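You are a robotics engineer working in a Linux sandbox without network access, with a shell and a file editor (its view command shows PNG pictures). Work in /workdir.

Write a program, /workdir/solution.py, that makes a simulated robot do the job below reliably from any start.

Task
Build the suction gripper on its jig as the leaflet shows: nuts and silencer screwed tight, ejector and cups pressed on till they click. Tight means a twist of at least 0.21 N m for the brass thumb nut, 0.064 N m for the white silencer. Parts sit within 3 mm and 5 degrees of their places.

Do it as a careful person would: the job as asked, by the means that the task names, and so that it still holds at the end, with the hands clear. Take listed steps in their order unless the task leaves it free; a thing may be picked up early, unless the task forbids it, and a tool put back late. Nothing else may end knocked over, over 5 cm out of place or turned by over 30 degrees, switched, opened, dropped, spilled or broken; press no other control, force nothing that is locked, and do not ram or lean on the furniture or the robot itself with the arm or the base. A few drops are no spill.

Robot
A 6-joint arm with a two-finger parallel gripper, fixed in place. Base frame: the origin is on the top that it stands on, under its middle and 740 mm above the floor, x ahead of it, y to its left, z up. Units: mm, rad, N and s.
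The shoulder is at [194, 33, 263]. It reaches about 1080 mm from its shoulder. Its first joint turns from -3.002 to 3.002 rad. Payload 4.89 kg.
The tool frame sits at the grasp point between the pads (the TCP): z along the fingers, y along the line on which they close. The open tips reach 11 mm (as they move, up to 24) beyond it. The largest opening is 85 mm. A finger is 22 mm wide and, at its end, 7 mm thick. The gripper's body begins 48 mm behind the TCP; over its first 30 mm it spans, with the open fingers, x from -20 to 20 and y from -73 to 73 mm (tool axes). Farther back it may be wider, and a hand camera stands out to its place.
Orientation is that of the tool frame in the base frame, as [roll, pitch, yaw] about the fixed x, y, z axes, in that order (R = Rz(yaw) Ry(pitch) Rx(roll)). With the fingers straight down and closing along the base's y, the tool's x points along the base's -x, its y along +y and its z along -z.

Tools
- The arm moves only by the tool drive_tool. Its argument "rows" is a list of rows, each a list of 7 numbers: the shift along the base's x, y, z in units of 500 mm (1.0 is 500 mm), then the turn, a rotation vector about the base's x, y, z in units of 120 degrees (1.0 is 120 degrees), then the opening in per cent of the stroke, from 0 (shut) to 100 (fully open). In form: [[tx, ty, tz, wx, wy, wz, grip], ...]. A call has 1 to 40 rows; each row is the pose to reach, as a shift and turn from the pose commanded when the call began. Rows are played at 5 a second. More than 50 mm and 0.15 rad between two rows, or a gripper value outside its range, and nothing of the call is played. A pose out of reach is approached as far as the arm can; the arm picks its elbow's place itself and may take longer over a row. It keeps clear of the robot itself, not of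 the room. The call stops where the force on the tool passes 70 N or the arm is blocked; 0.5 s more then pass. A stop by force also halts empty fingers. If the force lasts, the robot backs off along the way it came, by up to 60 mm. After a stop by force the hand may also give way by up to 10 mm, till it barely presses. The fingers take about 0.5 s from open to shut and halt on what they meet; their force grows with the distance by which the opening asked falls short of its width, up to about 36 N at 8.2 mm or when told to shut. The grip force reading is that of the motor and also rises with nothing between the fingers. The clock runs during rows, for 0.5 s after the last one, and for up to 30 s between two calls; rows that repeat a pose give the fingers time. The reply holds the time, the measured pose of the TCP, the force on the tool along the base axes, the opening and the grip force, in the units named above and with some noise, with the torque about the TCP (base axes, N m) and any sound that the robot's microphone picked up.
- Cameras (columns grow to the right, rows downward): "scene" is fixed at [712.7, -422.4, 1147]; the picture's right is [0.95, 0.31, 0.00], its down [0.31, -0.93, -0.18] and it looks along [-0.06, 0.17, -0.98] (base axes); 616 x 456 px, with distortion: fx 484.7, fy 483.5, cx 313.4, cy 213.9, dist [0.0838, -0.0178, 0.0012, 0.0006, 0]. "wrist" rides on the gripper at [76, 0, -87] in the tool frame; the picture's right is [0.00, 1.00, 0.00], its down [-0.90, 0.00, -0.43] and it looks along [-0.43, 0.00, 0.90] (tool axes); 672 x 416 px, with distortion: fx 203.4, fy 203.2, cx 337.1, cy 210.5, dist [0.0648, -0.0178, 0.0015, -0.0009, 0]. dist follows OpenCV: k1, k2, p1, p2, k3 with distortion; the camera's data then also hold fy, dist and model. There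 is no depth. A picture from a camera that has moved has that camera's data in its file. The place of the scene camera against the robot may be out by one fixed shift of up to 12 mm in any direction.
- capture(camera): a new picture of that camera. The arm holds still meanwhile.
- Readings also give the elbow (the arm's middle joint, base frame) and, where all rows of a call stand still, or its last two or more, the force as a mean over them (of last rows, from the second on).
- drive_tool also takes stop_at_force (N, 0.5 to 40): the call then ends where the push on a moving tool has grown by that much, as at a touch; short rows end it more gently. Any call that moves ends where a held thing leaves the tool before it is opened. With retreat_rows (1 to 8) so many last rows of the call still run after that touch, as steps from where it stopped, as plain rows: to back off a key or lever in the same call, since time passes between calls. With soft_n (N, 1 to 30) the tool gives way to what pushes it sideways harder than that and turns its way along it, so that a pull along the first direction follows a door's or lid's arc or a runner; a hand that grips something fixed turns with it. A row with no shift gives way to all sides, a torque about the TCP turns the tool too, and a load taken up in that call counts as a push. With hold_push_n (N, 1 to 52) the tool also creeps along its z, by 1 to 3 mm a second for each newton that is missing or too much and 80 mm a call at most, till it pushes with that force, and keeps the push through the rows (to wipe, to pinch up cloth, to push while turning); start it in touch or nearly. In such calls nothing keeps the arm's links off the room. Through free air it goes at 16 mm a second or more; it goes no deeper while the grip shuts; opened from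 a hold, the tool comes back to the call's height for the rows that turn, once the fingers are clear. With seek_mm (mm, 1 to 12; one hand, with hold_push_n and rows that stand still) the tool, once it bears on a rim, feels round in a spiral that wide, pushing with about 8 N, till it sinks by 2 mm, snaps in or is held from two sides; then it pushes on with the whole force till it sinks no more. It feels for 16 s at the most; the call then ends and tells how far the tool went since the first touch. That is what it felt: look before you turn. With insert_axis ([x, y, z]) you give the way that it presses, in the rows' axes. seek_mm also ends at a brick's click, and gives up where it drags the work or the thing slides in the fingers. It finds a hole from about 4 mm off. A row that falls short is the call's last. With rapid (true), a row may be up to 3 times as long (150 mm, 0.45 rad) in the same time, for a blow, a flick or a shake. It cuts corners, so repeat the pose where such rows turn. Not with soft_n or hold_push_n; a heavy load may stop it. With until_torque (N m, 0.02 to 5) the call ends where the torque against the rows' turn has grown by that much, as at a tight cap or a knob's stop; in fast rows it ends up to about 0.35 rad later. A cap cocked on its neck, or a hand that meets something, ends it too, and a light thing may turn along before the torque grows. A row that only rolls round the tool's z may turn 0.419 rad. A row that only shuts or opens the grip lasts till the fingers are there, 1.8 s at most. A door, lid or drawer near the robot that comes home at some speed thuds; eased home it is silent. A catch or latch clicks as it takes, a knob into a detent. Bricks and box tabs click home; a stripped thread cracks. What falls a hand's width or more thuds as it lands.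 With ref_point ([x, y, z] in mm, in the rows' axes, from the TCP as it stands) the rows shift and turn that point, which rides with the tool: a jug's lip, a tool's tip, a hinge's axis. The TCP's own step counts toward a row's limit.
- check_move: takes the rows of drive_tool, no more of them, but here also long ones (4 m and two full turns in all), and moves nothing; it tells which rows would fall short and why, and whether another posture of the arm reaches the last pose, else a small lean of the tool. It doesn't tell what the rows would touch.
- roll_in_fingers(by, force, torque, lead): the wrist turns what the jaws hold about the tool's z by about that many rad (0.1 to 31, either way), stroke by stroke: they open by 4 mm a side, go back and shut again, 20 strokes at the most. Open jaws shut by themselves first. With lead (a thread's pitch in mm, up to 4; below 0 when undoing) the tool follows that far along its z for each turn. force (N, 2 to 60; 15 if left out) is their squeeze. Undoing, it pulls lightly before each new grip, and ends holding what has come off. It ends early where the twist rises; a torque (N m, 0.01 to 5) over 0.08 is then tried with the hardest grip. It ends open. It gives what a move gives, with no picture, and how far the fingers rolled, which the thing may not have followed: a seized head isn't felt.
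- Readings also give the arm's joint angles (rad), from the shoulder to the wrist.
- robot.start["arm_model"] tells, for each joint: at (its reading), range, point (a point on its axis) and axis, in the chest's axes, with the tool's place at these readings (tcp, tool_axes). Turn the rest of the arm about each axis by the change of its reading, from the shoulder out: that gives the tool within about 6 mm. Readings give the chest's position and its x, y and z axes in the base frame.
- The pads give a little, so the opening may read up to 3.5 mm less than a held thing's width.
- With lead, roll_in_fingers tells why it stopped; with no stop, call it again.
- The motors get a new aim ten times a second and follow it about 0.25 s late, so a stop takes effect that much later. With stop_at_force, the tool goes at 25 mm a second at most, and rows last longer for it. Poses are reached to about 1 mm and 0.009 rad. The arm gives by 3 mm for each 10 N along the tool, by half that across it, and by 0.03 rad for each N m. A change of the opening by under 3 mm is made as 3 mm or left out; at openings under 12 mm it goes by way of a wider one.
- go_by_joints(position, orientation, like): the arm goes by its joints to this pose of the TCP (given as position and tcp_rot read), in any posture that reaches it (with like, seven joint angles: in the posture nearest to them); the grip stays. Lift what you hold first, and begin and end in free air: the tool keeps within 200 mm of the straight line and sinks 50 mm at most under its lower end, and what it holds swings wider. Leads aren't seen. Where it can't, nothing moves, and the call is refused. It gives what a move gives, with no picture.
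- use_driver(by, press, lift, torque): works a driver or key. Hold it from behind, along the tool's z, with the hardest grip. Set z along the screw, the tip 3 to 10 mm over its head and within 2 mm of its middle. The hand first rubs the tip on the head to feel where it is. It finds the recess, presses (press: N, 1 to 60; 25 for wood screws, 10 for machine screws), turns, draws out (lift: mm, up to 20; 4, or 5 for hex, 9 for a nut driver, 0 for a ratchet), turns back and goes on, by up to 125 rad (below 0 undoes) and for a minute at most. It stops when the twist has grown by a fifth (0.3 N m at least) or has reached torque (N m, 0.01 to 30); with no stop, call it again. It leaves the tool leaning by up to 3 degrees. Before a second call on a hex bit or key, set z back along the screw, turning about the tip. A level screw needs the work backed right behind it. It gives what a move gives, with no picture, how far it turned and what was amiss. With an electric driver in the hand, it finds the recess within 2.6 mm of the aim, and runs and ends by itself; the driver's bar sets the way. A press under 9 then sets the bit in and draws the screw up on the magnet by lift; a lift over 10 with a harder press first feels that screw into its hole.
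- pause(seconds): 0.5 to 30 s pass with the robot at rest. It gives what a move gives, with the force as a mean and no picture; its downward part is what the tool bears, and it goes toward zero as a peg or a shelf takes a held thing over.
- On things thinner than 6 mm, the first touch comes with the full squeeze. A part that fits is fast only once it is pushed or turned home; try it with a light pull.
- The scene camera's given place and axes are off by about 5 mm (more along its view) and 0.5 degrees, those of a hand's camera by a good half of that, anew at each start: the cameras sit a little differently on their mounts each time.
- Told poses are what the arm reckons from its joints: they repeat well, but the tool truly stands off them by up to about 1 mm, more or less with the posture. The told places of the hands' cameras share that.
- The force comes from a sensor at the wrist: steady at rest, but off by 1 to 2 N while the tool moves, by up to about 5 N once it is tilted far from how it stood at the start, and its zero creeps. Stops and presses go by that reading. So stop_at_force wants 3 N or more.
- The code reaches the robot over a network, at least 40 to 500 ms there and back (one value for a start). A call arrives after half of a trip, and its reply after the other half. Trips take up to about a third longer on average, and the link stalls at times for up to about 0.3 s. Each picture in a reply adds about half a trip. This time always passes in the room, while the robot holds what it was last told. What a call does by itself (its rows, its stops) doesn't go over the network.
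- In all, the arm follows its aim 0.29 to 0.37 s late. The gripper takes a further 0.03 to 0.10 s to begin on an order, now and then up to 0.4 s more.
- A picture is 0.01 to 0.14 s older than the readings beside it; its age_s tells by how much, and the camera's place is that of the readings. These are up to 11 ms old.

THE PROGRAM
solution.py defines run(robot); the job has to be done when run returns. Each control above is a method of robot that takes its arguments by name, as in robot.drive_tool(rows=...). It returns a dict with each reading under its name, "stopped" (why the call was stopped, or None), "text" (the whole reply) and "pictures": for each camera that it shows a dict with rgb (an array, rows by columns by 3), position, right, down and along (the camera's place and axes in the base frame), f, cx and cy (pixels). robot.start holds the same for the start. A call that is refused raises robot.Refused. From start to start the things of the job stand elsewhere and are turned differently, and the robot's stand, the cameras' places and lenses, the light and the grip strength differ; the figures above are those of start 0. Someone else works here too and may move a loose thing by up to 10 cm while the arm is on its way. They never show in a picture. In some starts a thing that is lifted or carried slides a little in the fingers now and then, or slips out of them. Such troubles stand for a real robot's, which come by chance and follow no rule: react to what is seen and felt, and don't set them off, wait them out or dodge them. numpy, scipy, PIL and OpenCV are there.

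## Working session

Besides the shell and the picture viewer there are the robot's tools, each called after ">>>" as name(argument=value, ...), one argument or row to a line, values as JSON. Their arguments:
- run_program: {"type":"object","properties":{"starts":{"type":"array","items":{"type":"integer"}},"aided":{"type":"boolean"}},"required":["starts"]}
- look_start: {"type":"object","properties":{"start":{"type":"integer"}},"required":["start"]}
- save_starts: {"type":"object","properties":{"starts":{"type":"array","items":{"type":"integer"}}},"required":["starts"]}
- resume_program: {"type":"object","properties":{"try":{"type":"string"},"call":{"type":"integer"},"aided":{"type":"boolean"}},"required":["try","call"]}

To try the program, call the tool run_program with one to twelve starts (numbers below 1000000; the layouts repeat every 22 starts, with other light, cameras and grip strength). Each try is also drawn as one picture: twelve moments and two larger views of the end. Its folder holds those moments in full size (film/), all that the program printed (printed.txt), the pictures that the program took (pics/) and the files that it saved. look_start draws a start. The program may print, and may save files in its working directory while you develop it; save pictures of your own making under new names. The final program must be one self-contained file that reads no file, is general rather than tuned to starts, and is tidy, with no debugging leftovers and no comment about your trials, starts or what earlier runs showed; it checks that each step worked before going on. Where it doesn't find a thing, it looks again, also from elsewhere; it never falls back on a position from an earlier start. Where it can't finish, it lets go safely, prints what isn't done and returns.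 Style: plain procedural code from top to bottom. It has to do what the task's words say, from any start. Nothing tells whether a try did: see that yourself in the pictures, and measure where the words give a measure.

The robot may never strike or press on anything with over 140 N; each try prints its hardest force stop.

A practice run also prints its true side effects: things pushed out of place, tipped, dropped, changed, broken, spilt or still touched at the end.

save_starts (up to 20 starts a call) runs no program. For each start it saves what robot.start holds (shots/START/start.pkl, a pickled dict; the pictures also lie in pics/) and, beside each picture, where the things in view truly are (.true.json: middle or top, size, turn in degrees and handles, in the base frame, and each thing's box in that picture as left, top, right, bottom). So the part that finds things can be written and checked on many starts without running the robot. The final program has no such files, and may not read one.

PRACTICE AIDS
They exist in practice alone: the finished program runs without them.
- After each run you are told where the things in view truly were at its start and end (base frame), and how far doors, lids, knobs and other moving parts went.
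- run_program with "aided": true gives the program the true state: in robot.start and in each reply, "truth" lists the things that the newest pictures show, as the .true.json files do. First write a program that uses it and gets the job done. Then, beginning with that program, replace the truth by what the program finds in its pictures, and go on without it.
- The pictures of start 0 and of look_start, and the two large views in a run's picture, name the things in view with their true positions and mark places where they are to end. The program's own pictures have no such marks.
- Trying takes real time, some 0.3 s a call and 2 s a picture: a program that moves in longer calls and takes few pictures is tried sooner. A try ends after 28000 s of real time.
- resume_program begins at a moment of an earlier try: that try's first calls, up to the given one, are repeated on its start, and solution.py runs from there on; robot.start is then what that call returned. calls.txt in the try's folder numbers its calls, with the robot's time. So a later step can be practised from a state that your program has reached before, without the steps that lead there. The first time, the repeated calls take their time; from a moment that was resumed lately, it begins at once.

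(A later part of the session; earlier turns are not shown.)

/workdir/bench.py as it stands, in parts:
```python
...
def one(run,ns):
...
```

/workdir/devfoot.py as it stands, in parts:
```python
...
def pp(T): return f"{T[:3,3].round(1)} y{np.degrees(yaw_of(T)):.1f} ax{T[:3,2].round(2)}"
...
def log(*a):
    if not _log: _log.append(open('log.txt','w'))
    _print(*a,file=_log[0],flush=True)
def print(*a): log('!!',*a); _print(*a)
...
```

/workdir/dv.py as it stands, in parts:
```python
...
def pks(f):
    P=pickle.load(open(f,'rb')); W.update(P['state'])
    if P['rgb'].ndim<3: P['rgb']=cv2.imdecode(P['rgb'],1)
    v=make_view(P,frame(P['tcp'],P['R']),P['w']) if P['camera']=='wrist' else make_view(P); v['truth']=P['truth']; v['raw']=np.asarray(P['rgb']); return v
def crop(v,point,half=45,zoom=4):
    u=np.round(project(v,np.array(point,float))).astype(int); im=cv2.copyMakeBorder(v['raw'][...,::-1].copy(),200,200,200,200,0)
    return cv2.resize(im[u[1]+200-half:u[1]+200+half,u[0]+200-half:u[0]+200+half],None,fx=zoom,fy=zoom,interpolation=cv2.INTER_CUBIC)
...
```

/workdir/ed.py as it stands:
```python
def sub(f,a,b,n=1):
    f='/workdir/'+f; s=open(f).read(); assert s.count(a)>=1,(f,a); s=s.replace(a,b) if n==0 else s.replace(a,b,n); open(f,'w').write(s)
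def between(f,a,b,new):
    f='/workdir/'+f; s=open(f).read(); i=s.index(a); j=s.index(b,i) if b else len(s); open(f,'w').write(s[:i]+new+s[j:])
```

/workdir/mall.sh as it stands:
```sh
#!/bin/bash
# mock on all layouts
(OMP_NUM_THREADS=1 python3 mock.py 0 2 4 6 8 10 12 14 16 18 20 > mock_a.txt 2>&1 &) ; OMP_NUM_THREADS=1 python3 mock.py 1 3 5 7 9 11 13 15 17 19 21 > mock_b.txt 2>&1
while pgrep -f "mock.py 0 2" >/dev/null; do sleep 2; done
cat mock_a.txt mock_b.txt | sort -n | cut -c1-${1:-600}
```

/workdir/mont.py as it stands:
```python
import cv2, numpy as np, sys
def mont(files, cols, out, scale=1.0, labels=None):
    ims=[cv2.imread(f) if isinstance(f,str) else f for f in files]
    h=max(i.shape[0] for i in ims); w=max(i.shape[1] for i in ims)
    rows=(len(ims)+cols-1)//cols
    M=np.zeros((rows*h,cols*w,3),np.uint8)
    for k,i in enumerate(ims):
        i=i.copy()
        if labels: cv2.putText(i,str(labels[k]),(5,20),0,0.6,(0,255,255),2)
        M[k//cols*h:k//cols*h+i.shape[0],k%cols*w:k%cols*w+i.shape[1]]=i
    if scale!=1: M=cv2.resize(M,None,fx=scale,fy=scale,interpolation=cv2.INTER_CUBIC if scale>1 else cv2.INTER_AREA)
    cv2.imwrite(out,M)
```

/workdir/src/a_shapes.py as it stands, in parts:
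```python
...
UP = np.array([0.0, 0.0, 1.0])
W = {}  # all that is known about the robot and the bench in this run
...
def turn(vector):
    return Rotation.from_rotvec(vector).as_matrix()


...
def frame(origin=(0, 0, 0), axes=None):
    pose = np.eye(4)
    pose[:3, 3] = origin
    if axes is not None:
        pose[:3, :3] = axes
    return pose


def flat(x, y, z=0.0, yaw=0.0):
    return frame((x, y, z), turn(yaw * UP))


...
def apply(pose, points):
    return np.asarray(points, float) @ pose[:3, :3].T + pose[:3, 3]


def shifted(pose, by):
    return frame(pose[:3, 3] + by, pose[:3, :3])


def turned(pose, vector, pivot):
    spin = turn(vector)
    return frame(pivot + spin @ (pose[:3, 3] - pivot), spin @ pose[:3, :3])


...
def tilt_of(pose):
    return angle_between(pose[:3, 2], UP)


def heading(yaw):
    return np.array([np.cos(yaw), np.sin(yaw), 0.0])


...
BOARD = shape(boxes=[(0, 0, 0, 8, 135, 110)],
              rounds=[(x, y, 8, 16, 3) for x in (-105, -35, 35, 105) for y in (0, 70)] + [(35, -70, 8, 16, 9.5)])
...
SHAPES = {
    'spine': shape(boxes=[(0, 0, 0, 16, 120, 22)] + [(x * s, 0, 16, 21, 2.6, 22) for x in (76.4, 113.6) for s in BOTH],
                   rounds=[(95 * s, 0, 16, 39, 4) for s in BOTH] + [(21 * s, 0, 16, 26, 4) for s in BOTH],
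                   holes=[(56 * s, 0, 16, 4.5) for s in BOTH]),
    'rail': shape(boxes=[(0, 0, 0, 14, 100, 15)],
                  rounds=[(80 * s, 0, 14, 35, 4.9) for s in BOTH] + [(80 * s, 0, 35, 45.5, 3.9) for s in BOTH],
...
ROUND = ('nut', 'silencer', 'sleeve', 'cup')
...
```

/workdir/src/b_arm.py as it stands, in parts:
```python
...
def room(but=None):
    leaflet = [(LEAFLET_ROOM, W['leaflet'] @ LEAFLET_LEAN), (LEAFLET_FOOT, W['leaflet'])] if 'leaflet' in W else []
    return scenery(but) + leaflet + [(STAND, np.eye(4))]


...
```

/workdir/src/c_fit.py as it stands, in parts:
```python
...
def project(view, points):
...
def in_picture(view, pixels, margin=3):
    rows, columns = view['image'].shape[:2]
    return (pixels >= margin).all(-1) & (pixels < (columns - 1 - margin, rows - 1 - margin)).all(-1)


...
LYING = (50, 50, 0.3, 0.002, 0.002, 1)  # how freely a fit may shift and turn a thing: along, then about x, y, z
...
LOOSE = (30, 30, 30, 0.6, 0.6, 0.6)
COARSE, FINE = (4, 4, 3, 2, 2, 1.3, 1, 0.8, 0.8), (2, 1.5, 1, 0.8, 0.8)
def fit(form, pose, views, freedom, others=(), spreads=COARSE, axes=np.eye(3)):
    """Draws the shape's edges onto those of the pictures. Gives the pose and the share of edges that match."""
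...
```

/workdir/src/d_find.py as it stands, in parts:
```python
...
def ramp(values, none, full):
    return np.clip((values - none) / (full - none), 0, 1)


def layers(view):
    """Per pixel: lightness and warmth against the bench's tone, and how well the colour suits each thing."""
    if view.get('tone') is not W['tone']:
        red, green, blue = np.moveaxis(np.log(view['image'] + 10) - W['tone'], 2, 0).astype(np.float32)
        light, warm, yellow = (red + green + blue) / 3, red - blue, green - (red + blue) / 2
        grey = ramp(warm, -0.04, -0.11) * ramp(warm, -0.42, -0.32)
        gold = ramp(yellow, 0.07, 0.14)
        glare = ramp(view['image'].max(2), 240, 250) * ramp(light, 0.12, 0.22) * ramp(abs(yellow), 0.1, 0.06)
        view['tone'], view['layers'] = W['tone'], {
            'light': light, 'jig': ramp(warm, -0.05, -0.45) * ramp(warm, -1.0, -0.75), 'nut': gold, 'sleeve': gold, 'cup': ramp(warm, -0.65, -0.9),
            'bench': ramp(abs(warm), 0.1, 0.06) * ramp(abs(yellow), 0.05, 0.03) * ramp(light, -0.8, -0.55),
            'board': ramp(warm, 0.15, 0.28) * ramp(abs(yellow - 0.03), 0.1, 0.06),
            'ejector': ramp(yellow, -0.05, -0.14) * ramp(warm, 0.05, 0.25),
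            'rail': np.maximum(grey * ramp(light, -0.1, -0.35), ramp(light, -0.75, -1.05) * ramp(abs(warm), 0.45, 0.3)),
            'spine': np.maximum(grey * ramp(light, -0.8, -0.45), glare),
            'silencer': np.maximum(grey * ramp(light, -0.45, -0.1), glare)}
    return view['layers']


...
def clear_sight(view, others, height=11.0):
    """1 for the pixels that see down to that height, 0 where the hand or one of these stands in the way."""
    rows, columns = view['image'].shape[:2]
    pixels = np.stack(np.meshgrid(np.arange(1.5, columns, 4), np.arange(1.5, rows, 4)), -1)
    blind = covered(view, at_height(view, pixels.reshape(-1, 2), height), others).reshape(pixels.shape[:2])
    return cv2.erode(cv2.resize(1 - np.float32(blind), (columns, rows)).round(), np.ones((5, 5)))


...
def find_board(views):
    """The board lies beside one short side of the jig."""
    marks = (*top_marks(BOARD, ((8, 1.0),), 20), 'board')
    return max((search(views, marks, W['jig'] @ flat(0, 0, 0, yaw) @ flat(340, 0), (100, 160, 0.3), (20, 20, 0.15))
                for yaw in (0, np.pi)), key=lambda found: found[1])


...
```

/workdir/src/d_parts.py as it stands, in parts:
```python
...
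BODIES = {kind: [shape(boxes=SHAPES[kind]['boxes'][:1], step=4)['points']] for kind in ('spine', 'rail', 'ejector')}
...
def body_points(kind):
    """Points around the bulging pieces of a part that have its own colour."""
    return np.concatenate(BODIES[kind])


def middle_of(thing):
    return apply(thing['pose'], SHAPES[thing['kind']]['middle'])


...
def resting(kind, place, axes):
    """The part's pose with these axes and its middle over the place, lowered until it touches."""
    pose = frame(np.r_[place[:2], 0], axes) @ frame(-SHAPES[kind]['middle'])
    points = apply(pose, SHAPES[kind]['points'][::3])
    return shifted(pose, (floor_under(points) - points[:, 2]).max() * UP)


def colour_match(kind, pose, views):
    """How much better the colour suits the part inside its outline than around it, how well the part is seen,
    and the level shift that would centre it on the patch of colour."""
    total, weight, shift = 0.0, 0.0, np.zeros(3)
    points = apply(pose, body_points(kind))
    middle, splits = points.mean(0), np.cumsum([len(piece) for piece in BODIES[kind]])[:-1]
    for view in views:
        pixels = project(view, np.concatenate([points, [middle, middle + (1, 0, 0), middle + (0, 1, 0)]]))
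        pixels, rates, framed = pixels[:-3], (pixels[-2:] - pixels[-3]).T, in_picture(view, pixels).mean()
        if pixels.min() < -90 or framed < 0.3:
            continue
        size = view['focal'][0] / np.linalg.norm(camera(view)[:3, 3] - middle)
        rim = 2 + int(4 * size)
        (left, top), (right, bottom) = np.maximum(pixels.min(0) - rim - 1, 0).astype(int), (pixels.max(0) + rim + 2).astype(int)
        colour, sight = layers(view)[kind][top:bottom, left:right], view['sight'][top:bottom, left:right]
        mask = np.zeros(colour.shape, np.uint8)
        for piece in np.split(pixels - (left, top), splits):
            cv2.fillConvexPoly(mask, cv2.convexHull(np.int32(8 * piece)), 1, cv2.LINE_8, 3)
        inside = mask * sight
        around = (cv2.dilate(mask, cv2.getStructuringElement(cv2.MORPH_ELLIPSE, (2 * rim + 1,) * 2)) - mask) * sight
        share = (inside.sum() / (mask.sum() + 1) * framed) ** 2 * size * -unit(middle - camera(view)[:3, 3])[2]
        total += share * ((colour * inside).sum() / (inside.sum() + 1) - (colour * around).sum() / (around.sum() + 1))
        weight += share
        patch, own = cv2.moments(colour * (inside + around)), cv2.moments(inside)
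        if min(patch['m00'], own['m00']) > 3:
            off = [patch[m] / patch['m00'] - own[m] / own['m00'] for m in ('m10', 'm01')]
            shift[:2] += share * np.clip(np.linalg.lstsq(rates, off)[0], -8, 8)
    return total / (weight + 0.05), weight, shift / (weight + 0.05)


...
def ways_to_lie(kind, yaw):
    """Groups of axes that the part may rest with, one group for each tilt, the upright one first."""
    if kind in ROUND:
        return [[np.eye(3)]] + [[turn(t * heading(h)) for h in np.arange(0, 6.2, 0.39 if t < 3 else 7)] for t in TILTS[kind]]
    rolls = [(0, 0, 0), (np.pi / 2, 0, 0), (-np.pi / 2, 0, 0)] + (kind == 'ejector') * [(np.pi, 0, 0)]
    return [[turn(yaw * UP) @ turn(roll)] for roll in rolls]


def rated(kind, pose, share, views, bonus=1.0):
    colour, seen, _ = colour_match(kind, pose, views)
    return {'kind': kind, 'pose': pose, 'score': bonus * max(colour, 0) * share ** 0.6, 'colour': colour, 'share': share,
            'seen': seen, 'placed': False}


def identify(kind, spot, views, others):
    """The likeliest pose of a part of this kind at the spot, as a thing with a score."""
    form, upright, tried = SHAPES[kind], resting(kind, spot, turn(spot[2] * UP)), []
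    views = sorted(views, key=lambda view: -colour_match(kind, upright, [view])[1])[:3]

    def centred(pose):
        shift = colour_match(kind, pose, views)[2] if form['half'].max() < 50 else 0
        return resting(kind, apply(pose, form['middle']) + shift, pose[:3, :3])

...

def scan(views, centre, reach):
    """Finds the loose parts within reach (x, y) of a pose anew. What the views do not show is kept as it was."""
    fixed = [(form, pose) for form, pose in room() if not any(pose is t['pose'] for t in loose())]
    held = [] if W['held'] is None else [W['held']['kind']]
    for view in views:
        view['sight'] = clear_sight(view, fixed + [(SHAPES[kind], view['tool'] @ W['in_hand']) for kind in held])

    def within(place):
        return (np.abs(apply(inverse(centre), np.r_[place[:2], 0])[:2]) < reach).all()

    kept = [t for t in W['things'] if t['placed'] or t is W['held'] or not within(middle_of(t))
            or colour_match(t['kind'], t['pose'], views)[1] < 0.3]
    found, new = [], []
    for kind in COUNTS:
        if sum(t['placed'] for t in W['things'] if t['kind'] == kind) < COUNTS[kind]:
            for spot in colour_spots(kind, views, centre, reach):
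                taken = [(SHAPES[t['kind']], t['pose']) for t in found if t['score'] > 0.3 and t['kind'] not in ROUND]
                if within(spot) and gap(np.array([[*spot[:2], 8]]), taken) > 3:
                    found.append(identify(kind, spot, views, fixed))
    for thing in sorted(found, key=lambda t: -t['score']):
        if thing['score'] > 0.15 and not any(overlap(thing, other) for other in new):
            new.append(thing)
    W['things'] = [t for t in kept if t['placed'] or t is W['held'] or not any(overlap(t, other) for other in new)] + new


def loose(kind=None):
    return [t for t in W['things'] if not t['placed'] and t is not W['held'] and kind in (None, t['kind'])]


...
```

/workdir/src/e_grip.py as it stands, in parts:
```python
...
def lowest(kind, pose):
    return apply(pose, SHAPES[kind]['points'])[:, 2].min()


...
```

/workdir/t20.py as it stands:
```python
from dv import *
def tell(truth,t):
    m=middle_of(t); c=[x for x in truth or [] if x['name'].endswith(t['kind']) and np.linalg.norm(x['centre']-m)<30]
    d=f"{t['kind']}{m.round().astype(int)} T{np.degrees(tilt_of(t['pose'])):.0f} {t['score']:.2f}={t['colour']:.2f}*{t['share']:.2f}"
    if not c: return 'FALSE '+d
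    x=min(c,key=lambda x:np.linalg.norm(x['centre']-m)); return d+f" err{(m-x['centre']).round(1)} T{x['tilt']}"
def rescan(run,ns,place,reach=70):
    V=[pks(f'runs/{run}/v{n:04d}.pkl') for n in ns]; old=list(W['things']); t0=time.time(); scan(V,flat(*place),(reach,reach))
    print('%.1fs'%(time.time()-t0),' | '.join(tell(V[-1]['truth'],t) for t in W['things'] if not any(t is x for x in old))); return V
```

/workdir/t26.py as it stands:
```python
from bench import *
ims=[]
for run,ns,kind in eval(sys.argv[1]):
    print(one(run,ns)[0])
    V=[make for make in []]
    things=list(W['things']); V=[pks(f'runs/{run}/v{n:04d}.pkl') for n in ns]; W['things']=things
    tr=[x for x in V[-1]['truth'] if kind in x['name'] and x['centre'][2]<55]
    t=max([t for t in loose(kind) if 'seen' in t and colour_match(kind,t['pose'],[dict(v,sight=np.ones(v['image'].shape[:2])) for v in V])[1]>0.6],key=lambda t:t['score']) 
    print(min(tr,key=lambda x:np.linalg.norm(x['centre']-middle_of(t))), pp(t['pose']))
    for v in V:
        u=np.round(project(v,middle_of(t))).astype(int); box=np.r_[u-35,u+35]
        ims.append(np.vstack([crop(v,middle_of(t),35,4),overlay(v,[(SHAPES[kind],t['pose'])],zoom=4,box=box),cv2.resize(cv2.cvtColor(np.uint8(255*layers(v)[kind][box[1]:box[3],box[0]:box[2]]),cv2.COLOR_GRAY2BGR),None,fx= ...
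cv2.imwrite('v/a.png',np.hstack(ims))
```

View /workdir/v/a.png

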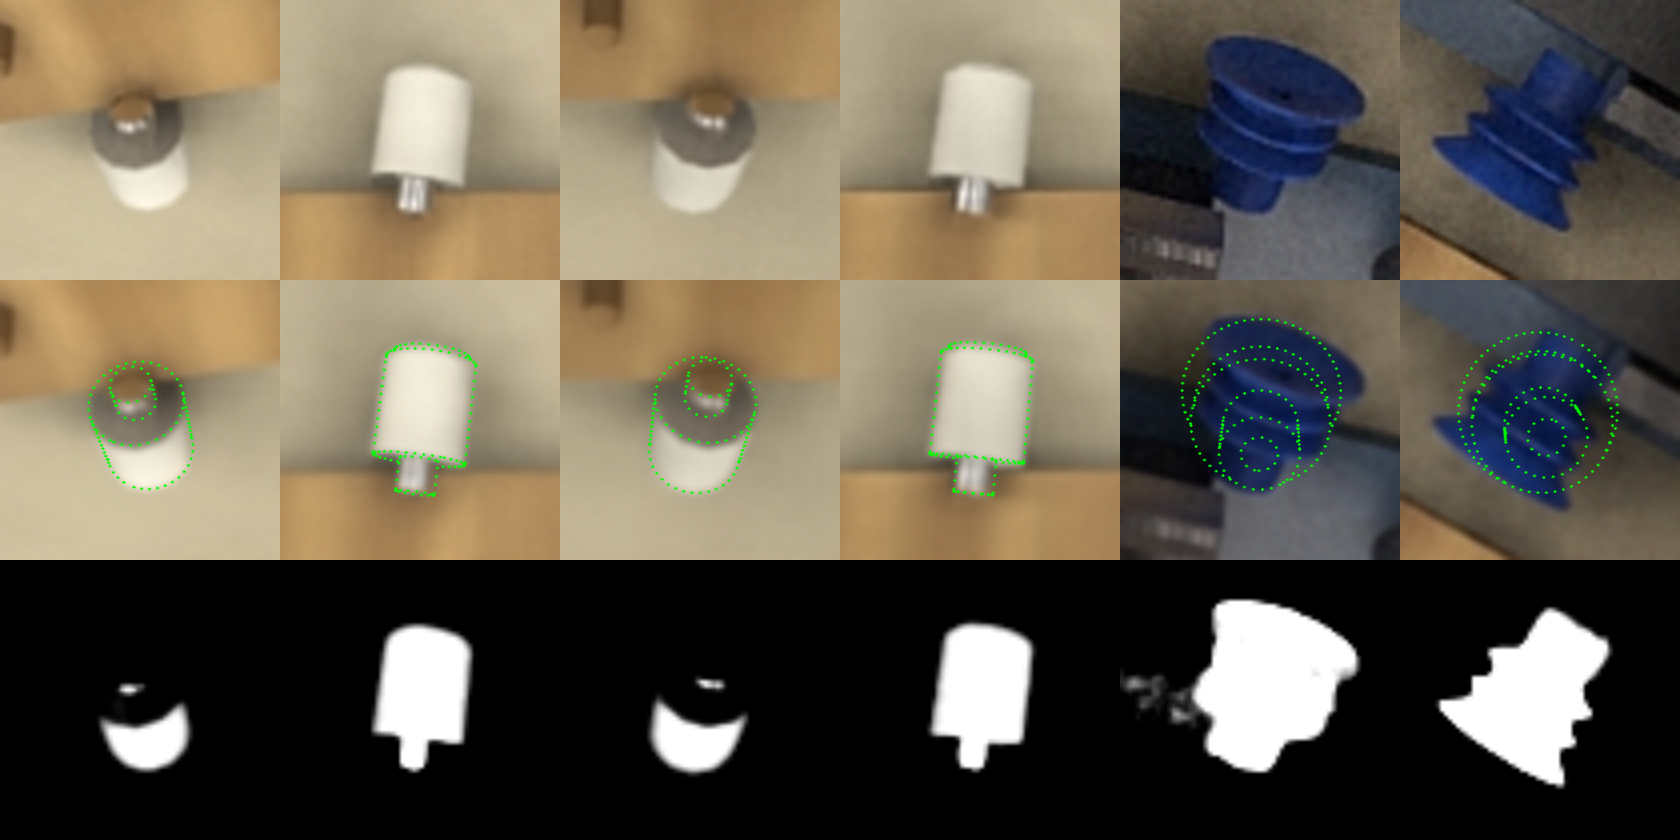

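```bash
cd /workdir && cp -r src src_old3 && python3 - <<'EOF'
from ed import *
between('src/d_parts.py','def colour_match(','        if pixels.min()','''def colour_match(kind, pose, views, level=True):
    """How much better the colour suits the part inside its outline than around it, how well the part is seen,
    and the shift, level or not, that would centre it on the patch of colour."""
    total, weight, pull, stiff = 0.0, 0.0, np.zeros(3), np.diag([0.02, 0.02, 1e6 if level else 0.03])
    points = apply(pose, body_points(kind))
    middle, splits = points.mean(0), np.cumsum([len(piece) for piece in BODIES[kind]])[:-1]
    for view in views:
        pixels = project(view, np.concatenate([points, [middle], middle + np.eye(3)]))
        pixels, rates, framed = pixels[:-4], pixels[-3:] - pixels[-4], in_picture(view, pixels).mean()
''')
sub('src/d_parts.py','''            shift[:2] += share * np.clip(np.linalg.lstsq(rates, off)[0], -8, 8)
    return total / (weight + 0.05), weight, shift / (weight + 0.05)''','''            pull, stiff = pull + share * rates @ off / size ** 2, stiff + share * rates @ rates.T / size ** 2
    return total / (weight + 0.05), weight, np.clip(np.linalg.solve(stiff, pull), -8, 8)''')
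between('src/d_parts.py','def identify(','def scan(','''def centred(kind, pose, views, level):
    """The pose shifted onto its patch of colour: resting on what is under it, or at the height the views agree on."""
    for _ in range(2 * (SHAPES[kind]['half'].max() < 50)):
        pose = shifted(pose, colour_match(kind, pose, views, level)[2])
        pose = resting(kind, apply(pose, SHAPES[kind]['middle']), pose[:3, :3]) if level else pose
    return pose


def guesses(kind, spot, views, level):
    """Poses at the spot that suit the colours: the upright one first, then the best of the other ways to lie."""
    middle, tried = SHAPES[kind]['middle'], []
    for group in ways_to_lie(kind, spot[2]):
        place = apply(centred(kind, resting(kind, spot, group[0]), views, level), middle)
        poses = [resting(kind, place, axes) if level else frame(place, axes) @ frame(-middle) for axes in group]
        poses = [centred(kind, pose, views, level) for pose in sorted(poses, key=lambda p: -colour_match(kind, p, views)[0])[:4]]
        tried += sorted(((colour_match(kind, pose, views)[0], pose) for pose in poses), key=lambda pair: -pair[0])[:2]
        if tried[0][0] < 0.1:
            break
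    return [pose for _, pose in tried[:1] + sorted(tried[1:], key=lambda pair: -pair[0])[:5]]


def identify(kind, spot, views, others):
    """The likeliest pose of a part of this kind at the spot, as a thing with a score."""
    form, upright, things = SHAPES[kind], resting(kind, spot, turn(spot[2] * UP)), []
    views = sorted(views, key=lambda view: -colour_match(kind, upright, [view])[1])[:3]
    for pose in guesses(kind, spot, views, level=True):
        pose, _ = fit(form, pose, views, LYING, others, (3, 2, 2, 1.3))
        pose, share = fit(form, resting(kind, apply(pose, form['middle']), pose[:3, :3]), views, LYING, others, (1, 0.8))
        things.append(rated(kind, pose, share, views, 1.0 if things else 1.06 if kind in ROUND else 1.15))
    best = max(things, key=lambda t: t['score'])
    if form['half'][0] > 50 and best['score'] > 0.15:
        slid = [fit(form, best['pose'] @ frame((x, 0, 0)), views, LYING, others, FINE) for x in range(-18, 19, 4)]
        best = max(best, rated(kind, *max(slid, key=lambda found: found[1]), views, 1.15), key=lambda t: t['score'])
    second_sight = sorted([0] + [colour_match(kind, best['pose'], [view])[1] for view in views])[-2]
    if second_sight < 0.3 or best['score'] < 0.1:
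        return best
    starts, dice = [best['pose']], np.random.default_rng(0)
    if second_sight > 0.45 and best['share'] < 0.6:
        starts += guesses(kind, (*middle_of(best)[:2], spot[2]), views, level=False)
    for attempt in range(30):
        if attempt == len(starts):
            if best['share'] > 0.6:
                break
            spin = np.pi * UP if attempt % 6 == 1 else dice.normal(0, 0.3, 3) * (1 if second_sight > 0.45 else UP)
            starts.append(shifted(turned(best['pose'], spin, middle_of(best)), dice.normal(0, 3.5, 3) * (1, 1, 0)))
        pose, share = fit(form, starts[attempt], views, LOOSE if second_sight > 0.45 else LYING, others, (3, 2, 2) + FINE)
        if kind not in ROUND or tilt_of(pose) > 0.12:
            best = max(best, rated(kind, pose, share, views, 0.92), key=lambda t: t['score'])
    return best


''')
EOF
(OMP_NUM_THREADS=1 python3 bench.py 025_start11 026_start45 026_start57 > a.txt 2>&1 &) ; OMP_NUM_THREADS=1 python3 bench.py 026_start51; while pgrep -f bench.py >/dev/null; do sleep 2; done; cat a.txt
```

```text
026_start51 (276, 279) silencer T90 err 0.8 dT -8 0.29=0.53*0.42
026_start51 (288, 291) silencer T90 err 0.5 dT 0 0.32=0.53*0.49
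026_start51 (300, 303) silencer T90 err 0.4 dT 0 0.33=0.53*0.50
026_start51 (664, 667) cup T152 err 24.9 dT -139 0.51=0.78*0.56
026_start51 (766, 769) cup T161 MISSING
026_start51 (789, 793) cup T89 err 24.6 dT -68 0.26=0.62*0.27
026_start51 (803, 807) cup T89 err 21.4 dT -76 0.25=0.64*0.24
34 cases 7 bad 54 s
026_start45 (259, 262) nut T180 MISSING
026_start57 (304, 308) silencer T94 err 2.9 dT -4 0.38=0.63*0.43
026_start57 (320, 324) silencer T94 err 3.2 dT -4 0.38=0.63*0.43
026_start57 (338, 342) silencer T94 err 3.0 dT -4 0.37=0.62*0.43
026_start57 (354, 358) silencer T94 err 2.7 dT -4 0.38=0.63*0.42
026_start57 (369, 373) silencer T94 err 3.2 dT -4 0.38=0.63*0.44
026_start57 (387, 391) silencer T94 err 2.9 dT -4 0.39=0.63*0.44
026_start57 (405, 409) silencer T94 err 2.6 dT -4 0.39=0.63*0.45
72 cases 8 bad 153 s
```

```bash
cd /workdir && sed -i "s/    t=max(\[t for t in loose(kind) if 'seen'.*/    t=max([t for t in loose(kind) if min(np.linalg.norm(x['centre']-middle_of(t)) for x in tr)<40 and colour_match(kind,t['pose'],[dict(v,sight=np.ones(v['image'].shape[:2])) for v in V])[1]>0.6],key=lambda t:t['score'])/" t26.py && OMP_NUM_THREADS=1 python3 t26.py "[('026_start51',(664,667),'cup'),('026_start51',(789,793),'cup'),('026_start51',(803,807),'cup')]"
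```

```text
026_start51 (664, 667) cup T152 err 24.9 dT -139 0.51=0.78*0.56
{'name': 'blue suction cup', 'centre': [764.0, -207.0, 24.0], 'size': [40.0, 40.0, 34.0], 'yaw': 61.0, 'tilt': 152, 'foot_top_z': [-4.0, 52.0]} [ 773.98 -211.94  -15.68] yaw 19.84 ax [-0.13  0.19  0.97]
026_start51 (789, 793) cup T89 err 24.6 dT -68 0.26=0.62*0.27
{'name': 'blue suction cup', 'centre': [730.0, -188.0, 19.0], 'size': [40.0, 40.0, 34.0], 'yaw': 86.0, 'tilt': 89, 'foot_top_z': [-9.0, 47.0]} [ 730.51 -179.64  -20.94] yaw 26.85 ax [ 0.05 -0.35  0.94]
026_start51 (803, 807) cup T89 err 21.4 dT -76 0.25=0.64*0.24
{'name': 'blue suction cup', 'centre': [730.0, -188.0, 19.0], 'size': [40.0, 40.0, 34.0], 'yaw': 86.0, 'tilt': 89, 'foot_top_z': [-9.0, 47.0]} [ 728.71 -181.22  -18.28] yaw 0.95 ax [ 0.11 -0.2   0.97]
```

View /workdir/v/a.png

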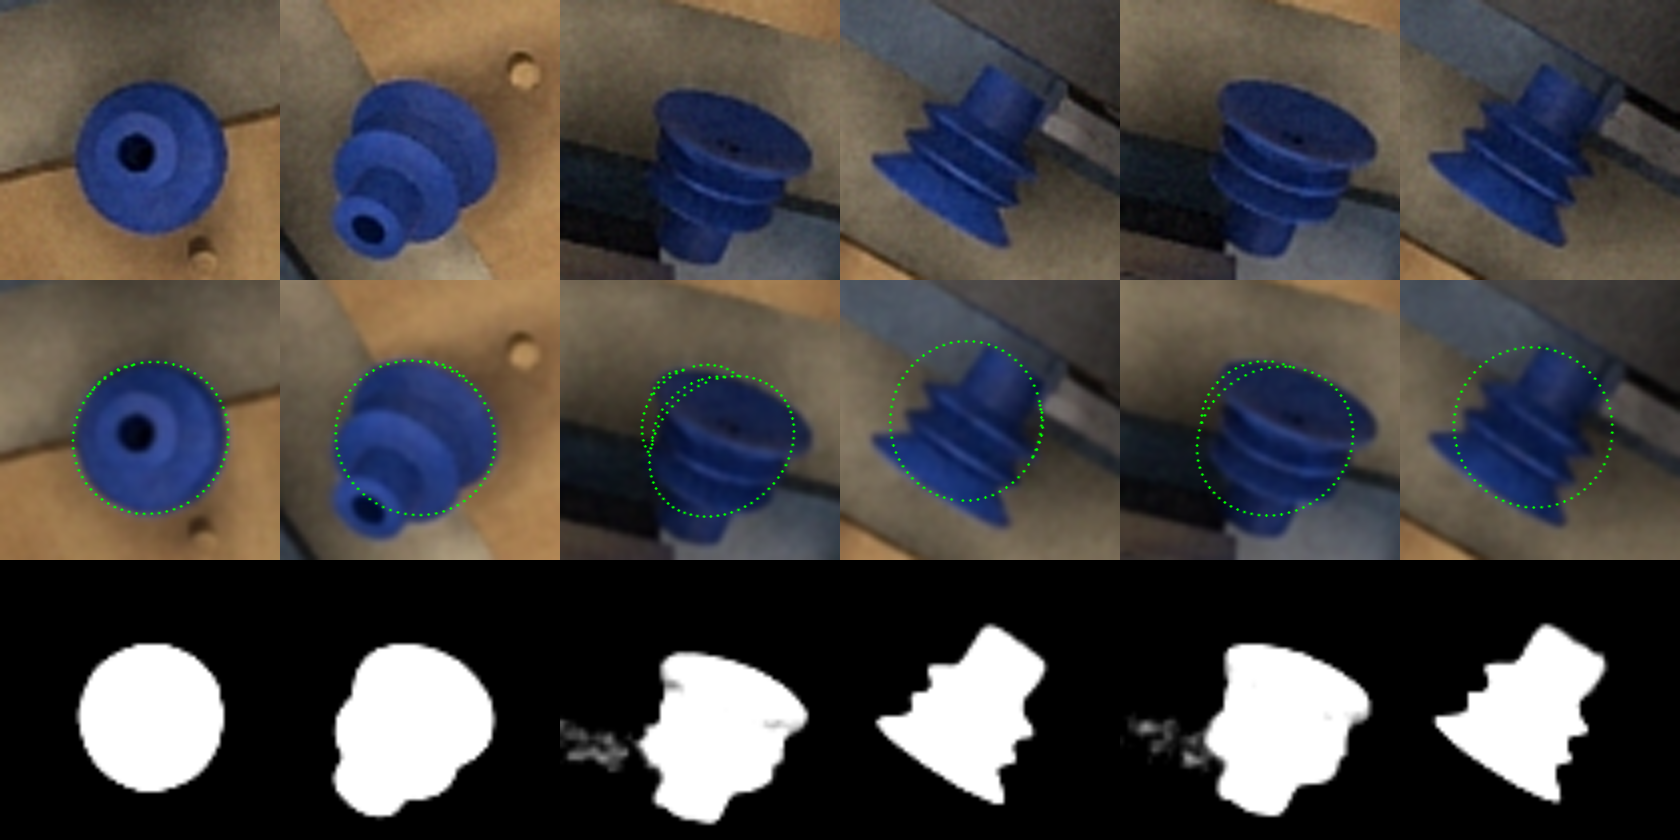

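```bash
cd /workdir && python3 - <<'EOF'
from ed import *
sub('src/d_parts.py','''        if kind not in ROUND or tilt_of(pose) > 0.12:
''','''        if (kind not in ROUND or tilt_of(pose) > 0.12) and abs(lowest(kind, pose) - 5) < 8:
''')
EOF
cat > t27.py <<'EOF'
from bench import *
run,ns='026_start51',(803,807)
print(one(run,ns)[0])
V=[pks(f'runs/{run}/v{n:04d}.pkl') for n in ns]
fixed = [(form, pose) for form, pose in room() if not any(pose is t['pose'] for t in loose())]
for v in V: v['sight']=clear_sight(v,fixed)
for p in guesses('cup',(730,-188,0),V,False):
    q,s=fit(SHAPES['cup'],p,V,LOOSE,fixed,(3,2,2)+FINE)
    print(pp(p),apply(p,SHAPES['cup']['middle']),colour_match('cup',p,V)[:2],'->',pp(q),round(s,2),colour_match('cup',q,V)[0])
for h in np.arange(0,6.2,.39):
    p=frame((730,-188,19),turn(1.57*heading(h)))@frame(-SHAPES['cup']['middle']); c=centred('cup',p,V,False)
    q,s=fit(SHAPES['cup'],p,V,LOOSE,fixed,(3,2,2)+FINE)
    print(round(h,2),np.round([colour_match('cup',x,V)[0] for x in (p,c,q)],2),apply(c,SHAPES['cup']['middle']),round(s,2))
EOF
OMP_NUM_THREADS=1 python3 t27.py
```

```text
026_start51 (803, 807) cup T89 err 7.9 dT -33 0.25=0.68*0.21
[ 733.08 -187.99  -12.45] yaw 0.00 ax [0. 0. 1.] [ 733.08 -187.99    4.15] (np.float64(0.6463524026365363), np.float64(1.7480153279217037)) -> [ 728.59 -181.44  -18.28] yaw 0.91 ax [ 0.11 -0.19  0.97] 0.24 0.6384523020849061
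[ 712.49 -187.96   18.27] yaw 85.16 ax [ 1.   -0.01  0.  ] [ 729.09 -188.14   18.28] (np.float64(0.7873193827567964), np.float64(1.8685463754152678)) -> [ 714.03 -187.43   18.98] yaw 9.30 ax [ 1.   -0.04  0.06] 0.53 0.7860985573007823
[ 733.15 -175.98   -5.42] yaw 0.00 ax [ 0.   -0.43  0.9 ] [ 733.15 -183.2     9.52] (np.float64(0.6922728666230603), np.float64(1.8021851901518473)) -> [ 733.26 -177.93  -14.51] yaw -0.72 ax [-0.03 -0.4   0.92] 0.22 0.6608129306604777
[ 733.85 -187.74   46.25] yaw 0.00 ax [ 0. -0. -1.] [ 733.85 -187.74   29.65] (np.float64(0.6786622245376368), np.float64(1.9098503438355185)) -> [ 733.48 -188.42   44.55] yaw 0.07 ax [-0.04  0.04 -1.  ] 0.19 0.6767634734820457
[ 738.31 -177.1    -2.33] yaw -2.21 ax [-0.18 -0.4   0.9 ] [ 735.28 -183.65   12.62] (np.float64(0.6782893535459019), np.float64(1.7813297078749095)) -> [ 739.81 -178.43   -5.17] yaw -3.69 ax [-0.25 -0.37  0.9 ] 0.17 0.6777116001082778
[ 724.33 -178.83   39.95] yaw 85.78 ax [ 0.33 -0.34 -0.88] [ 729.85 -184.4    25.32] (np.float64(0.6697591276415351), np.float64(1.7084421686505837)) -> [ 724.27 -180.45   40.18] yaw 85.93 ax [ 0.34 -0.33 -0.88] 0.17 0.6644194771693854
0.0 [0.48 0.53 0.41] [ 733.43 -184.98   16.45] 0.23
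0.39 [0.44 0.46 0.42] [ 732.36 -185.28   17.43] 0.16
0.78 [0.47 0.52 0.49] [ 730.53 -185.16   16.88] 0.17
1.17 [0.63 0.61 0.68] [ 729.23 -186.09   17.87] 0.24
1.56 [0.8  0.79 0.81] [ 729.05 -188.2    18.34] 0.51
1.95 [0.62 0.62 0.63] [ 729.62 -190.04   18.72] 0.2
2.34 [0.49 0.51 0.49] [ 730.36 -191.37   17.7 ] 0.17
2.73 [0.45 0.5  0.45] [ 730.98 -191.34   16.23] 0.16
3.12 [0.49 0.57 0.42] [ 731.75 -190.89   15.87] 0.2
3.51 [0.4  0.63 0.42] [ 734.31 -191.52   17.48] 0.2
3.9 [0.38 0.64 0.37] [ 736.19 -191.17   17.35] 0.2
4.29 [0.4  0.53 0.43] [ 736.61 -190.07   14.59] 0.21
4.68 [0.41 0.5  0.47] [ 736.17 -187.52   13.39] 0.2
5.07 [0.43 0.56 0.43] [ 735.32 -185.76   12.14] 0.15
5.46 [0.37 0.61 0.33] [ 735.35 -185.2    12.22] 0.21
5.85 [0.37 0.67 0.3 ] [ 734.71 -184.74   13.79] 0.21
```

```bash
cd /workdir && cat > t27.py <<'EOF'
from bench import *
import dv
G=dv.__dict__
g0=G['guesses']
def gg(kind,spot,views,level):
    r=g0(kind,spot,views,level)
    if kind=='cup':
        print('guesses',np.round(spot),level,len(views))
        for p in r: print('   ',pp(p),np.round(colour_match(kind,p,views)[:2],2))
    return r
G['guesses']=gg
print(one('026_start51',(803,807))[0])
EOF
OMP_NUM_THREADS=1 python3 t27.py
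```

```text
guesses [ 734. -187.    0.] True 2
    [ 734.57 -187.74    0.  ] yaw 0.00 ax [0. 0. 1.] [0.55 1.79]
    [ 733.36 -187.84   42.95] yaw 0.00 ax [ 0. -0. -1.] [0.68 1.89]
    [ 746.84 -175.45   10.32] yaw -14.70 ax [-0.59 -0.55  0.59] [0.64 1.8 ]
    [ 738.91 -176.43   44.83] yaw -47.00 ax [-0.2  -0.43 -0.88] [0.64 1.93]
    [ 741.94 -171.42   11.74] yaw -9.56 ax [-0.34 -0.73  0.59] [0.64 1.91]
    [ 742.52 -179.56    3.73] yaw -3.00 ax [-0.32 -0.3   0.9 ] [0.63 1.77]
guesses [ 733. -188.    0.] False 2
    [ 733.07 -188.03  -12.51] yaw 0.00 ax [0. 0. 1.] [0.65 1.75]
    [ 733.18 -175.95   -5.58] yaw 0.00 ax [ 0.   -0.43  0.9 ] [0.69 1.8 ]
    [ 738.34 -177.08   -2.59] yaw -2.21 ax [-0.18 -0.4   0.9 ] [0.68 1.78]
    [ 733.87 -187.72   46.3 ] yaw 0.00 ax [ 0. -0. -1.] [0.68 1.91]
    [ 724.33 -178.83   39.88] yaw 85.78 ax [ 0.33 -0.34 -0.88] [0.67 1.71]
    [ 741.62 -171.53    8.84] yaw -9.56 ax [-0.34 -0.73  0.59] [0.67 1.9 ]
026_start51 (803, 807) cup T89 err 7.9 dT -33 0.25=0.68*0.21
```

```bash
cd /workdir && python3 - <<'EOF'
from ed import *
sub('src/d_parts.py','''        poses = [centred(kind, pose, views, level) for pose in sorted(poses, key=lambda p: -colour_match(kind, p, views)[0])[:4]]
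''','''        poses = sorted(poses, key=lambda pose: -colour_match(kind, pose, views)[0])[:4] if level else poses
        poses = [centred(kind, pose, views, level) for pose in poses]
''')
EOF
(OMP_NUM_THREADS=1 python3 bench.py 025_start11 026_start45 026_start57 > a.txt 2>&1 &) ; OMP_NUM_THREADS=1 python3 bench.py 026_start51; while pgrep -f bench.py >/dev/null; do sleep 2; done; cat a.txt;  OMP_NUM_THREADS=1 python3 t26.py "[('026_start45',(259,262),'nut')]"
```

```text
026_start51 (276, 279) silencer T90 err 0.8 dT -8 0.29=0.53*0.42
026_start51 (288, 291) silencer T90 err 0.5 dT 0 0.32=0.53*0.49
026_start51 (300, 303) silencer T90 err 0.4 dT 0 0.33=0.53*0.50
34 cases 3 bad 53 s
026_start45 (259, 262) nut T180 MISSING
026_start57 (304, 308) silencer T94 err 2.9 dT -4 0.38=0.63*0.43
026_start57 (320, 324) silencer T94 err 3.2 dT -4 0.38=0.63*0.43
026_start57 (338, 342) silencer T94 err 3.0 dT -4 0.37=0.62*0.43
026_start57 (354, 358) silencer T94 err 2.7 dT -4 0.38=0.63*0.42
026_start57 (369, 373) silencer T94 err 3.2 dT -4 0.38=0.63*0.44
026_start57 (387, 391) silencer T94 err 2.9 dT -4 0.39=0.63*0.44
026_start57 (405, 409) silencer T94 err 2.6 dT -4 0.39=0.63*0.45
72 cases 8 bad 154 s
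026_start45 (259, 262) nut T180 MISSINGTraceback (most recent call last):
  File "/workdir/t26.py", line 8, in <module>
    t=max([t for t in loose(kind) if min(np.linalg.norm(x['centre']-middle_of(t)) for x in tr)<40 and colour_match(kind,t['pose'],[dict(v,sight=np.ones(v['image'].shape[:2])) for v in V])[1]>0.6],key=lambda t:t['score'])
ValueError: max() iterable argument is empty
```

```bash
cd /workdir && cat > t28.py <<'EOF'
from bench import *
import dv
G=dv.__dict__
i0=G['identify']
def ii(kind,*a):
    r=i0(kind,*a); print(kind,pp(r['pose']),np.round([r['score'],r['colour'],r['share']],2)); return r
G['identify']=ii
run,ns,kind='026_start45',(259,262),'nut'
print(one(run,ns)[0])
V=[pks(f'runs/{run}/v{n:04d}.pkl') for n in ns]
x=[x for x in V[-1]['truth'] if kind in x['name'] and x['tilt']>90][0]; print(x)
ims=[]
for v in V:
    u=np.round(project(v,np.array(x['centre']))).astype(int); box=np.r_[u-35,u+35]
    ims.append(np.vstack([crop(v,x['centre'],35,4),cv2.resize(cv2.cvtColor(np.uint8(255*layers(v)[kind][box[1]:box[3],box[0]:box[2]]),cv2.COLOR_GRAY2BGR),None,fx=4,fy=4)]))
cv2.imwrite('v/a.png',np.hstack(ims))
EOF
OMP_NUM_THREADS=1 python3 t28.py
```

```text
nut [ 304.48 -412.29   15.59] yaw -20.77 ax [ 0.32  0.93 -0.18] [0.14 0.34 0.26]
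silencer [ 309.78 -411.61   32.87] yaw 6.44 ax [-0.2  -0.08 -0.98] [0.13 0.3  0.3 ]
sleeve [ 318.2  -412.52   10.44] yaw 46.47 ax [-0.72  0.69  0.  ] [0.14 0.31 0.25]
sleeve [ 318.21 -412.51   10.43] yaw 46.51 ax [-0.72  0.69  0.  ] [0.14 0.31 0.25]
026_start45 (259, 262) nut T180 MISSING
{'name': 'brass thumb nut', 'centre': [307.0, -410.0, 8.0], 'size': [30.0, 30.0, 16.0], 'yaw': 75.0, 'tilt': 180, 'foot_top_z': [0.0, 16.0]}
```

View /workdir/v/a.png

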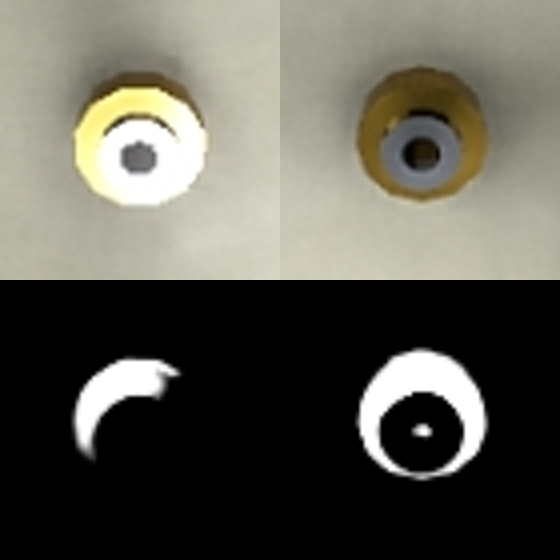

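```bash
cd /workdir && python3 - <<'EOF'
from ed import *
sub('src/d_find.py','''        gold = ramp(yellow, 0.07, 0.14)
        glare = ramp(view['image'].max(2), 240, 250) * ramp(light, 0.12, 0.22) * ramp(abs(yellow), 0.1, 0.06)
''','''        glare = ramp(view['image'].max(2), 240, 250) * ramp(light, 0.12, 0.22) * ramp(abs(yellow), 0.1, 0.06)
        gold = ramp(yellow, 0.07, 0.14)
        gold = filled(np.maximum(gold, glare * cv2.dilate(gold, np.ones((31, 31)))))
''')
sub('src/d_find.py','''def layers(view):''','''def filled(layer):
    outlines, _ = cv2.findContours(np.uint8(layer > 0.5), cv2.RETR_EXTERNAL, cv2.CHAIN_APPROX_SIMPLE)
    return np.maximum(layer, cv2.drawContours(np.zeros_like(layer), outlines, -1, 1, cv2.FILLED))


def layers(view):''')
EOF
cat > sbench.py <<'EOF'
from t20 import *
import re
for run in sys.argv[1:]:
    L=open(f'runs/{run}/log.txt').read().split('\n'); caps=[]
    for l in L:
        m=re.match(r'\s+#(\d+) capture',l)
        if m: caps.append(int(m[1]))
        elif l.startswith('  scan'): break
    V=[pks(f'runs/{run}/v{n:04d}.pkl') for n in caps[2:]]
    T={x['name']+str(np.round(x['centre'])):x for v in V for x in v['truth'] or [] if x['name'].split()[-1] in SHAPES}.values()
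    board,_=find_board(V); W['board'], _ = max((fit(BOARD, board @ flat(0, 0, 0, yaw), V, LYING) for yaw in (0, np.pi)), key=lambda found: found[1])
    W['things']=[]; t0=time.time(); scan(V,W['jig']@flat(50,0),(620,330)); out=[]; good=[]
    for t in W['things']:
        c=[x for x in T if x['name'].endswith(t['kind']) and np.linalg.norm(x['centre']-middle_of(t))<20]
        if not c: out.append('FALSE %s%s %.2f'%(t['kind'],middle_of(t).round(),t['score']))
        else:
            good.append(t['score']); e=np.linalg.norm(c[0]['centre']-middle_of(t)); d=np.degrees(tilt_of(t['pose']))-c[0]['tilt']
            if e>4 or abs(d)>10 or t['score']<.3: out.append('%s T%d err %.0f dT %.0f %.2f'%(t['kind'],c[0]['tilt'],e,d,t['score']))
    for x in T:
        if not any(x['name'].endswith(t['kind']) and np.linalg.norm(x['centre']-middle_of(t))<20 for t in W['things']): out.append('MISSING %s %s'%(x['name'],x['centre']))
    print(run,len(V),'%.0fs'%(time.time()-t0),len(good),'mean %.2f'%np.mean(good),*out,sep=' | ',flush=True)
EOF
(OMP_NUM_THREADS=1 python3 bench.py 025_start11 026_start45 > a.txt 2>&1 &) ; OMP_NUM_THREADS=1 python3 sbench.py 025_start11 026_start45 026_start51 026_start57; while pgrep -f " bench.py" >/dev/null; do sleep 2; done; cat a.txt
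```

```text
025_start11 | 11 | 27s | 15 | mean 0.73
026_start45 | 11 | 29s | 15 | mean 0.67
026_start51 | 11 | 35s | 15 | mean 0.67 | silencer T90 err 7 dT -0 0.35
026_start57 | 11 | 44s | 15 | mean 0.62 | nut T0 err 4 dT 0 0.67 | silencer T94 err 3 dT -4 0.25
55 cases 0 bad 94 s
```

```bash
cd /workdir && ./mall.sh 420
```

```text
Still running in the background as job /tmp/bash_jobs.1000/ed3f391b4850 (pid 6836).
```

```bash
cat /tmp/bash_jobs.1000/ed3f391b4850/stdout | sed 's/ T0 L[0-9]*->T0 L[0-9]*//g'
```

```text
0 54s 443 108 2243  silencer(797 T90 L34->T0 L56) nut(646 T16 L20->T0 L13) sleeve(1005) rail(267) ejector(180) [The gripper is built.]
1 51s 487 123 2498  leaflet->[284. 223.] cup(972) nut(538) silencer(752 T90 L34->T0 L56) sleeve(584) sleeve(1043) leaflet->[-36. 223.] [The gripper is built.]
2 62s 444 112 2197  silencer(652 T90 L46->T0 L44) nut(939) nut(875 T47 L0->T0 L47) sleeve(960) cup(1044) rail(268) [The gripper is built.]
3 124s 519 135 2672  leaflet->[197. 172.] silencer(884 T90 L0->T90 L0) cup(1001) silencer(320 T90 L46->T0 L44) sleeve(495) sleeve(569) sleeve(955) rail(282) ejector(281) leaflet->[-13. 172.] [The gripper is built.]
4 89s 502 131 2486  leaflet->[240. 220.] cup(949) cup(666) nut(592) sleeve(508) sleeve(978) sleeve(672) silencer(792 T90 L46->T0 L44) leaflet->[-80. 220.] [The gripper is built.]
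5 79s 434 112 2182  silencer(829 T90 L34->T0 L56) cup(988) sleeve(629) spine(282) rail(215) ejector(124) [The gripper is built.]
6 77s 444 116 2169  silencer(864 T90 L0->T90 L0) silencer(829 T90 L46->T0 L44) nut(537) sleeve(915) sleeve(945) rail(189) rail(268) [The gripper is built.]
7 63s 89 28 487  silencer(1019 T90 L46->T0 L44) cup(982) sleeve(737 T90 L11->T90 L11) [there is no clear way for the arm.] [there is no clear way for the arm.] [there is no clear way for the arm.] [there is no clear way for the arm.] [there is no clear way for the arm.] [there is no clear way for the arm.] [there is no clear way for the arm.] [there is no clear way for the arm.] [there is no clear way 
8 108s 423 108 2072  cup(938) silencer(973 T90 L46->T0 L44) nut(898) cup(582) rail(272) [The gripper is built.]
9 80s 480 131 2402  leaflet->[304. 218.] cup(948) nut(649) sleeve(662) silencer(622 T90 L34->T0 L56) cup(742) sleeve(1041) sleeve(1003) leaflet->[ 24. 218.] [The gripper is built.]
10 80s 467 116 2318  sleeve(1032 T90 L34->T90 L34) sleeve(417 T90 L46->T0 L44) sleeve(786 T90 L46->T0 L44) silencer(638 T90 L0->T90 L0) silencer(866 T90 L46->T0 L44) rail(278) ejector(188) [The gripper is built.]
11 78s 436 112 2166  sleeve(949) silencer(667 T90 L0->T90 L0) nut(555) silencer(479 T90 L46->T0 L44) nut(479) ejector(355) [The gripper is built.]
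12 62s 441 119 2235  leaflet->[141. 171.] silencer(680 T90 L46->T0 L44) nut(426) rail(279) ejector(239) leaflet->[  1. 171.] [The gripper is built.]
13 46s 449 112 2194  silencer(1049 T94 L46->T94 L46) silencer(926 T90 L34->T0 L56) sleeve(681) nut(1040) sleeve(667) ejector(246) [The gripper is built.]
14 138s 540 139 2695  leaflet->[330. 212.] cup(715) sleeve(925) cup(928) nut(857 T46 L0->T0 L46) cup(526) silencer(844 T90 L23->T0 L67) sleeve(682 T90 L0->T90 L0) sleeve(287 T90 L46->T0 L44) nut(948) leaflet->[ 80. 212.] [The gripper is built.]
15 52s 429 112 2145  sleeve(494) silencer(800 T90 L46->T0 L44) cup(622) cup(999) rail(250) ejector(178) [The gripper is built.]
16 133s 511 135 2572  leaflet->[323. 193.] cup(552) sleeve(421 T90 L0->T90 L0) sleeve(501) cup(1015) silencer(756 T90 L46->T0 L44) sleeve(404 T90 L46->T0 L44) rail(265) ejector(282) leaflet->[ 13. 193.] [The gripper is built.]
17 55s 425 108 2113  silencer(688 T90 L46->T0 L44) cup(651) nut(971) rail(256) ejector(137) [The gripper is built.]
18 146s 461 116 2288  silencer(938 T90 L46->T0 L44) sleeve(628) sleeve(940) cup(653 T54 L0->T0 L54) cup(844 T180 L34->T90 L56) cup(251 T54 L34->T0 L20) ejector(273) [The gripper is built.]
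19 141s 518 139 2592  leaflet->[320. 200.] cup(1057) silencer(703 T90 L46->T0 L44) sleeve(611 T90 L0->T90 L0) sleeve(655 T90 L46->T0 L44) nut(655) sleeve(728) cup(542) cup(948) ejector(284) leaflet->[ 20. 200.] [The gripper is built.]
20 105s 462 123 2388  leaflet->[324. 227.] silencer(789 T90 L46->T0 L44) rail(311) sleeve(984) cup(479) rail(277) leaflet->[ 64. 227.] [The gripper is built.]
21 75s 441 116 2171  silencer(701 T90 L34->T90 L34) cup(960) cup(478) sleeve(1027) cup(562) silencer(332 T90 L46->T0 L44) ejector(165) [The gripper is built.]
```

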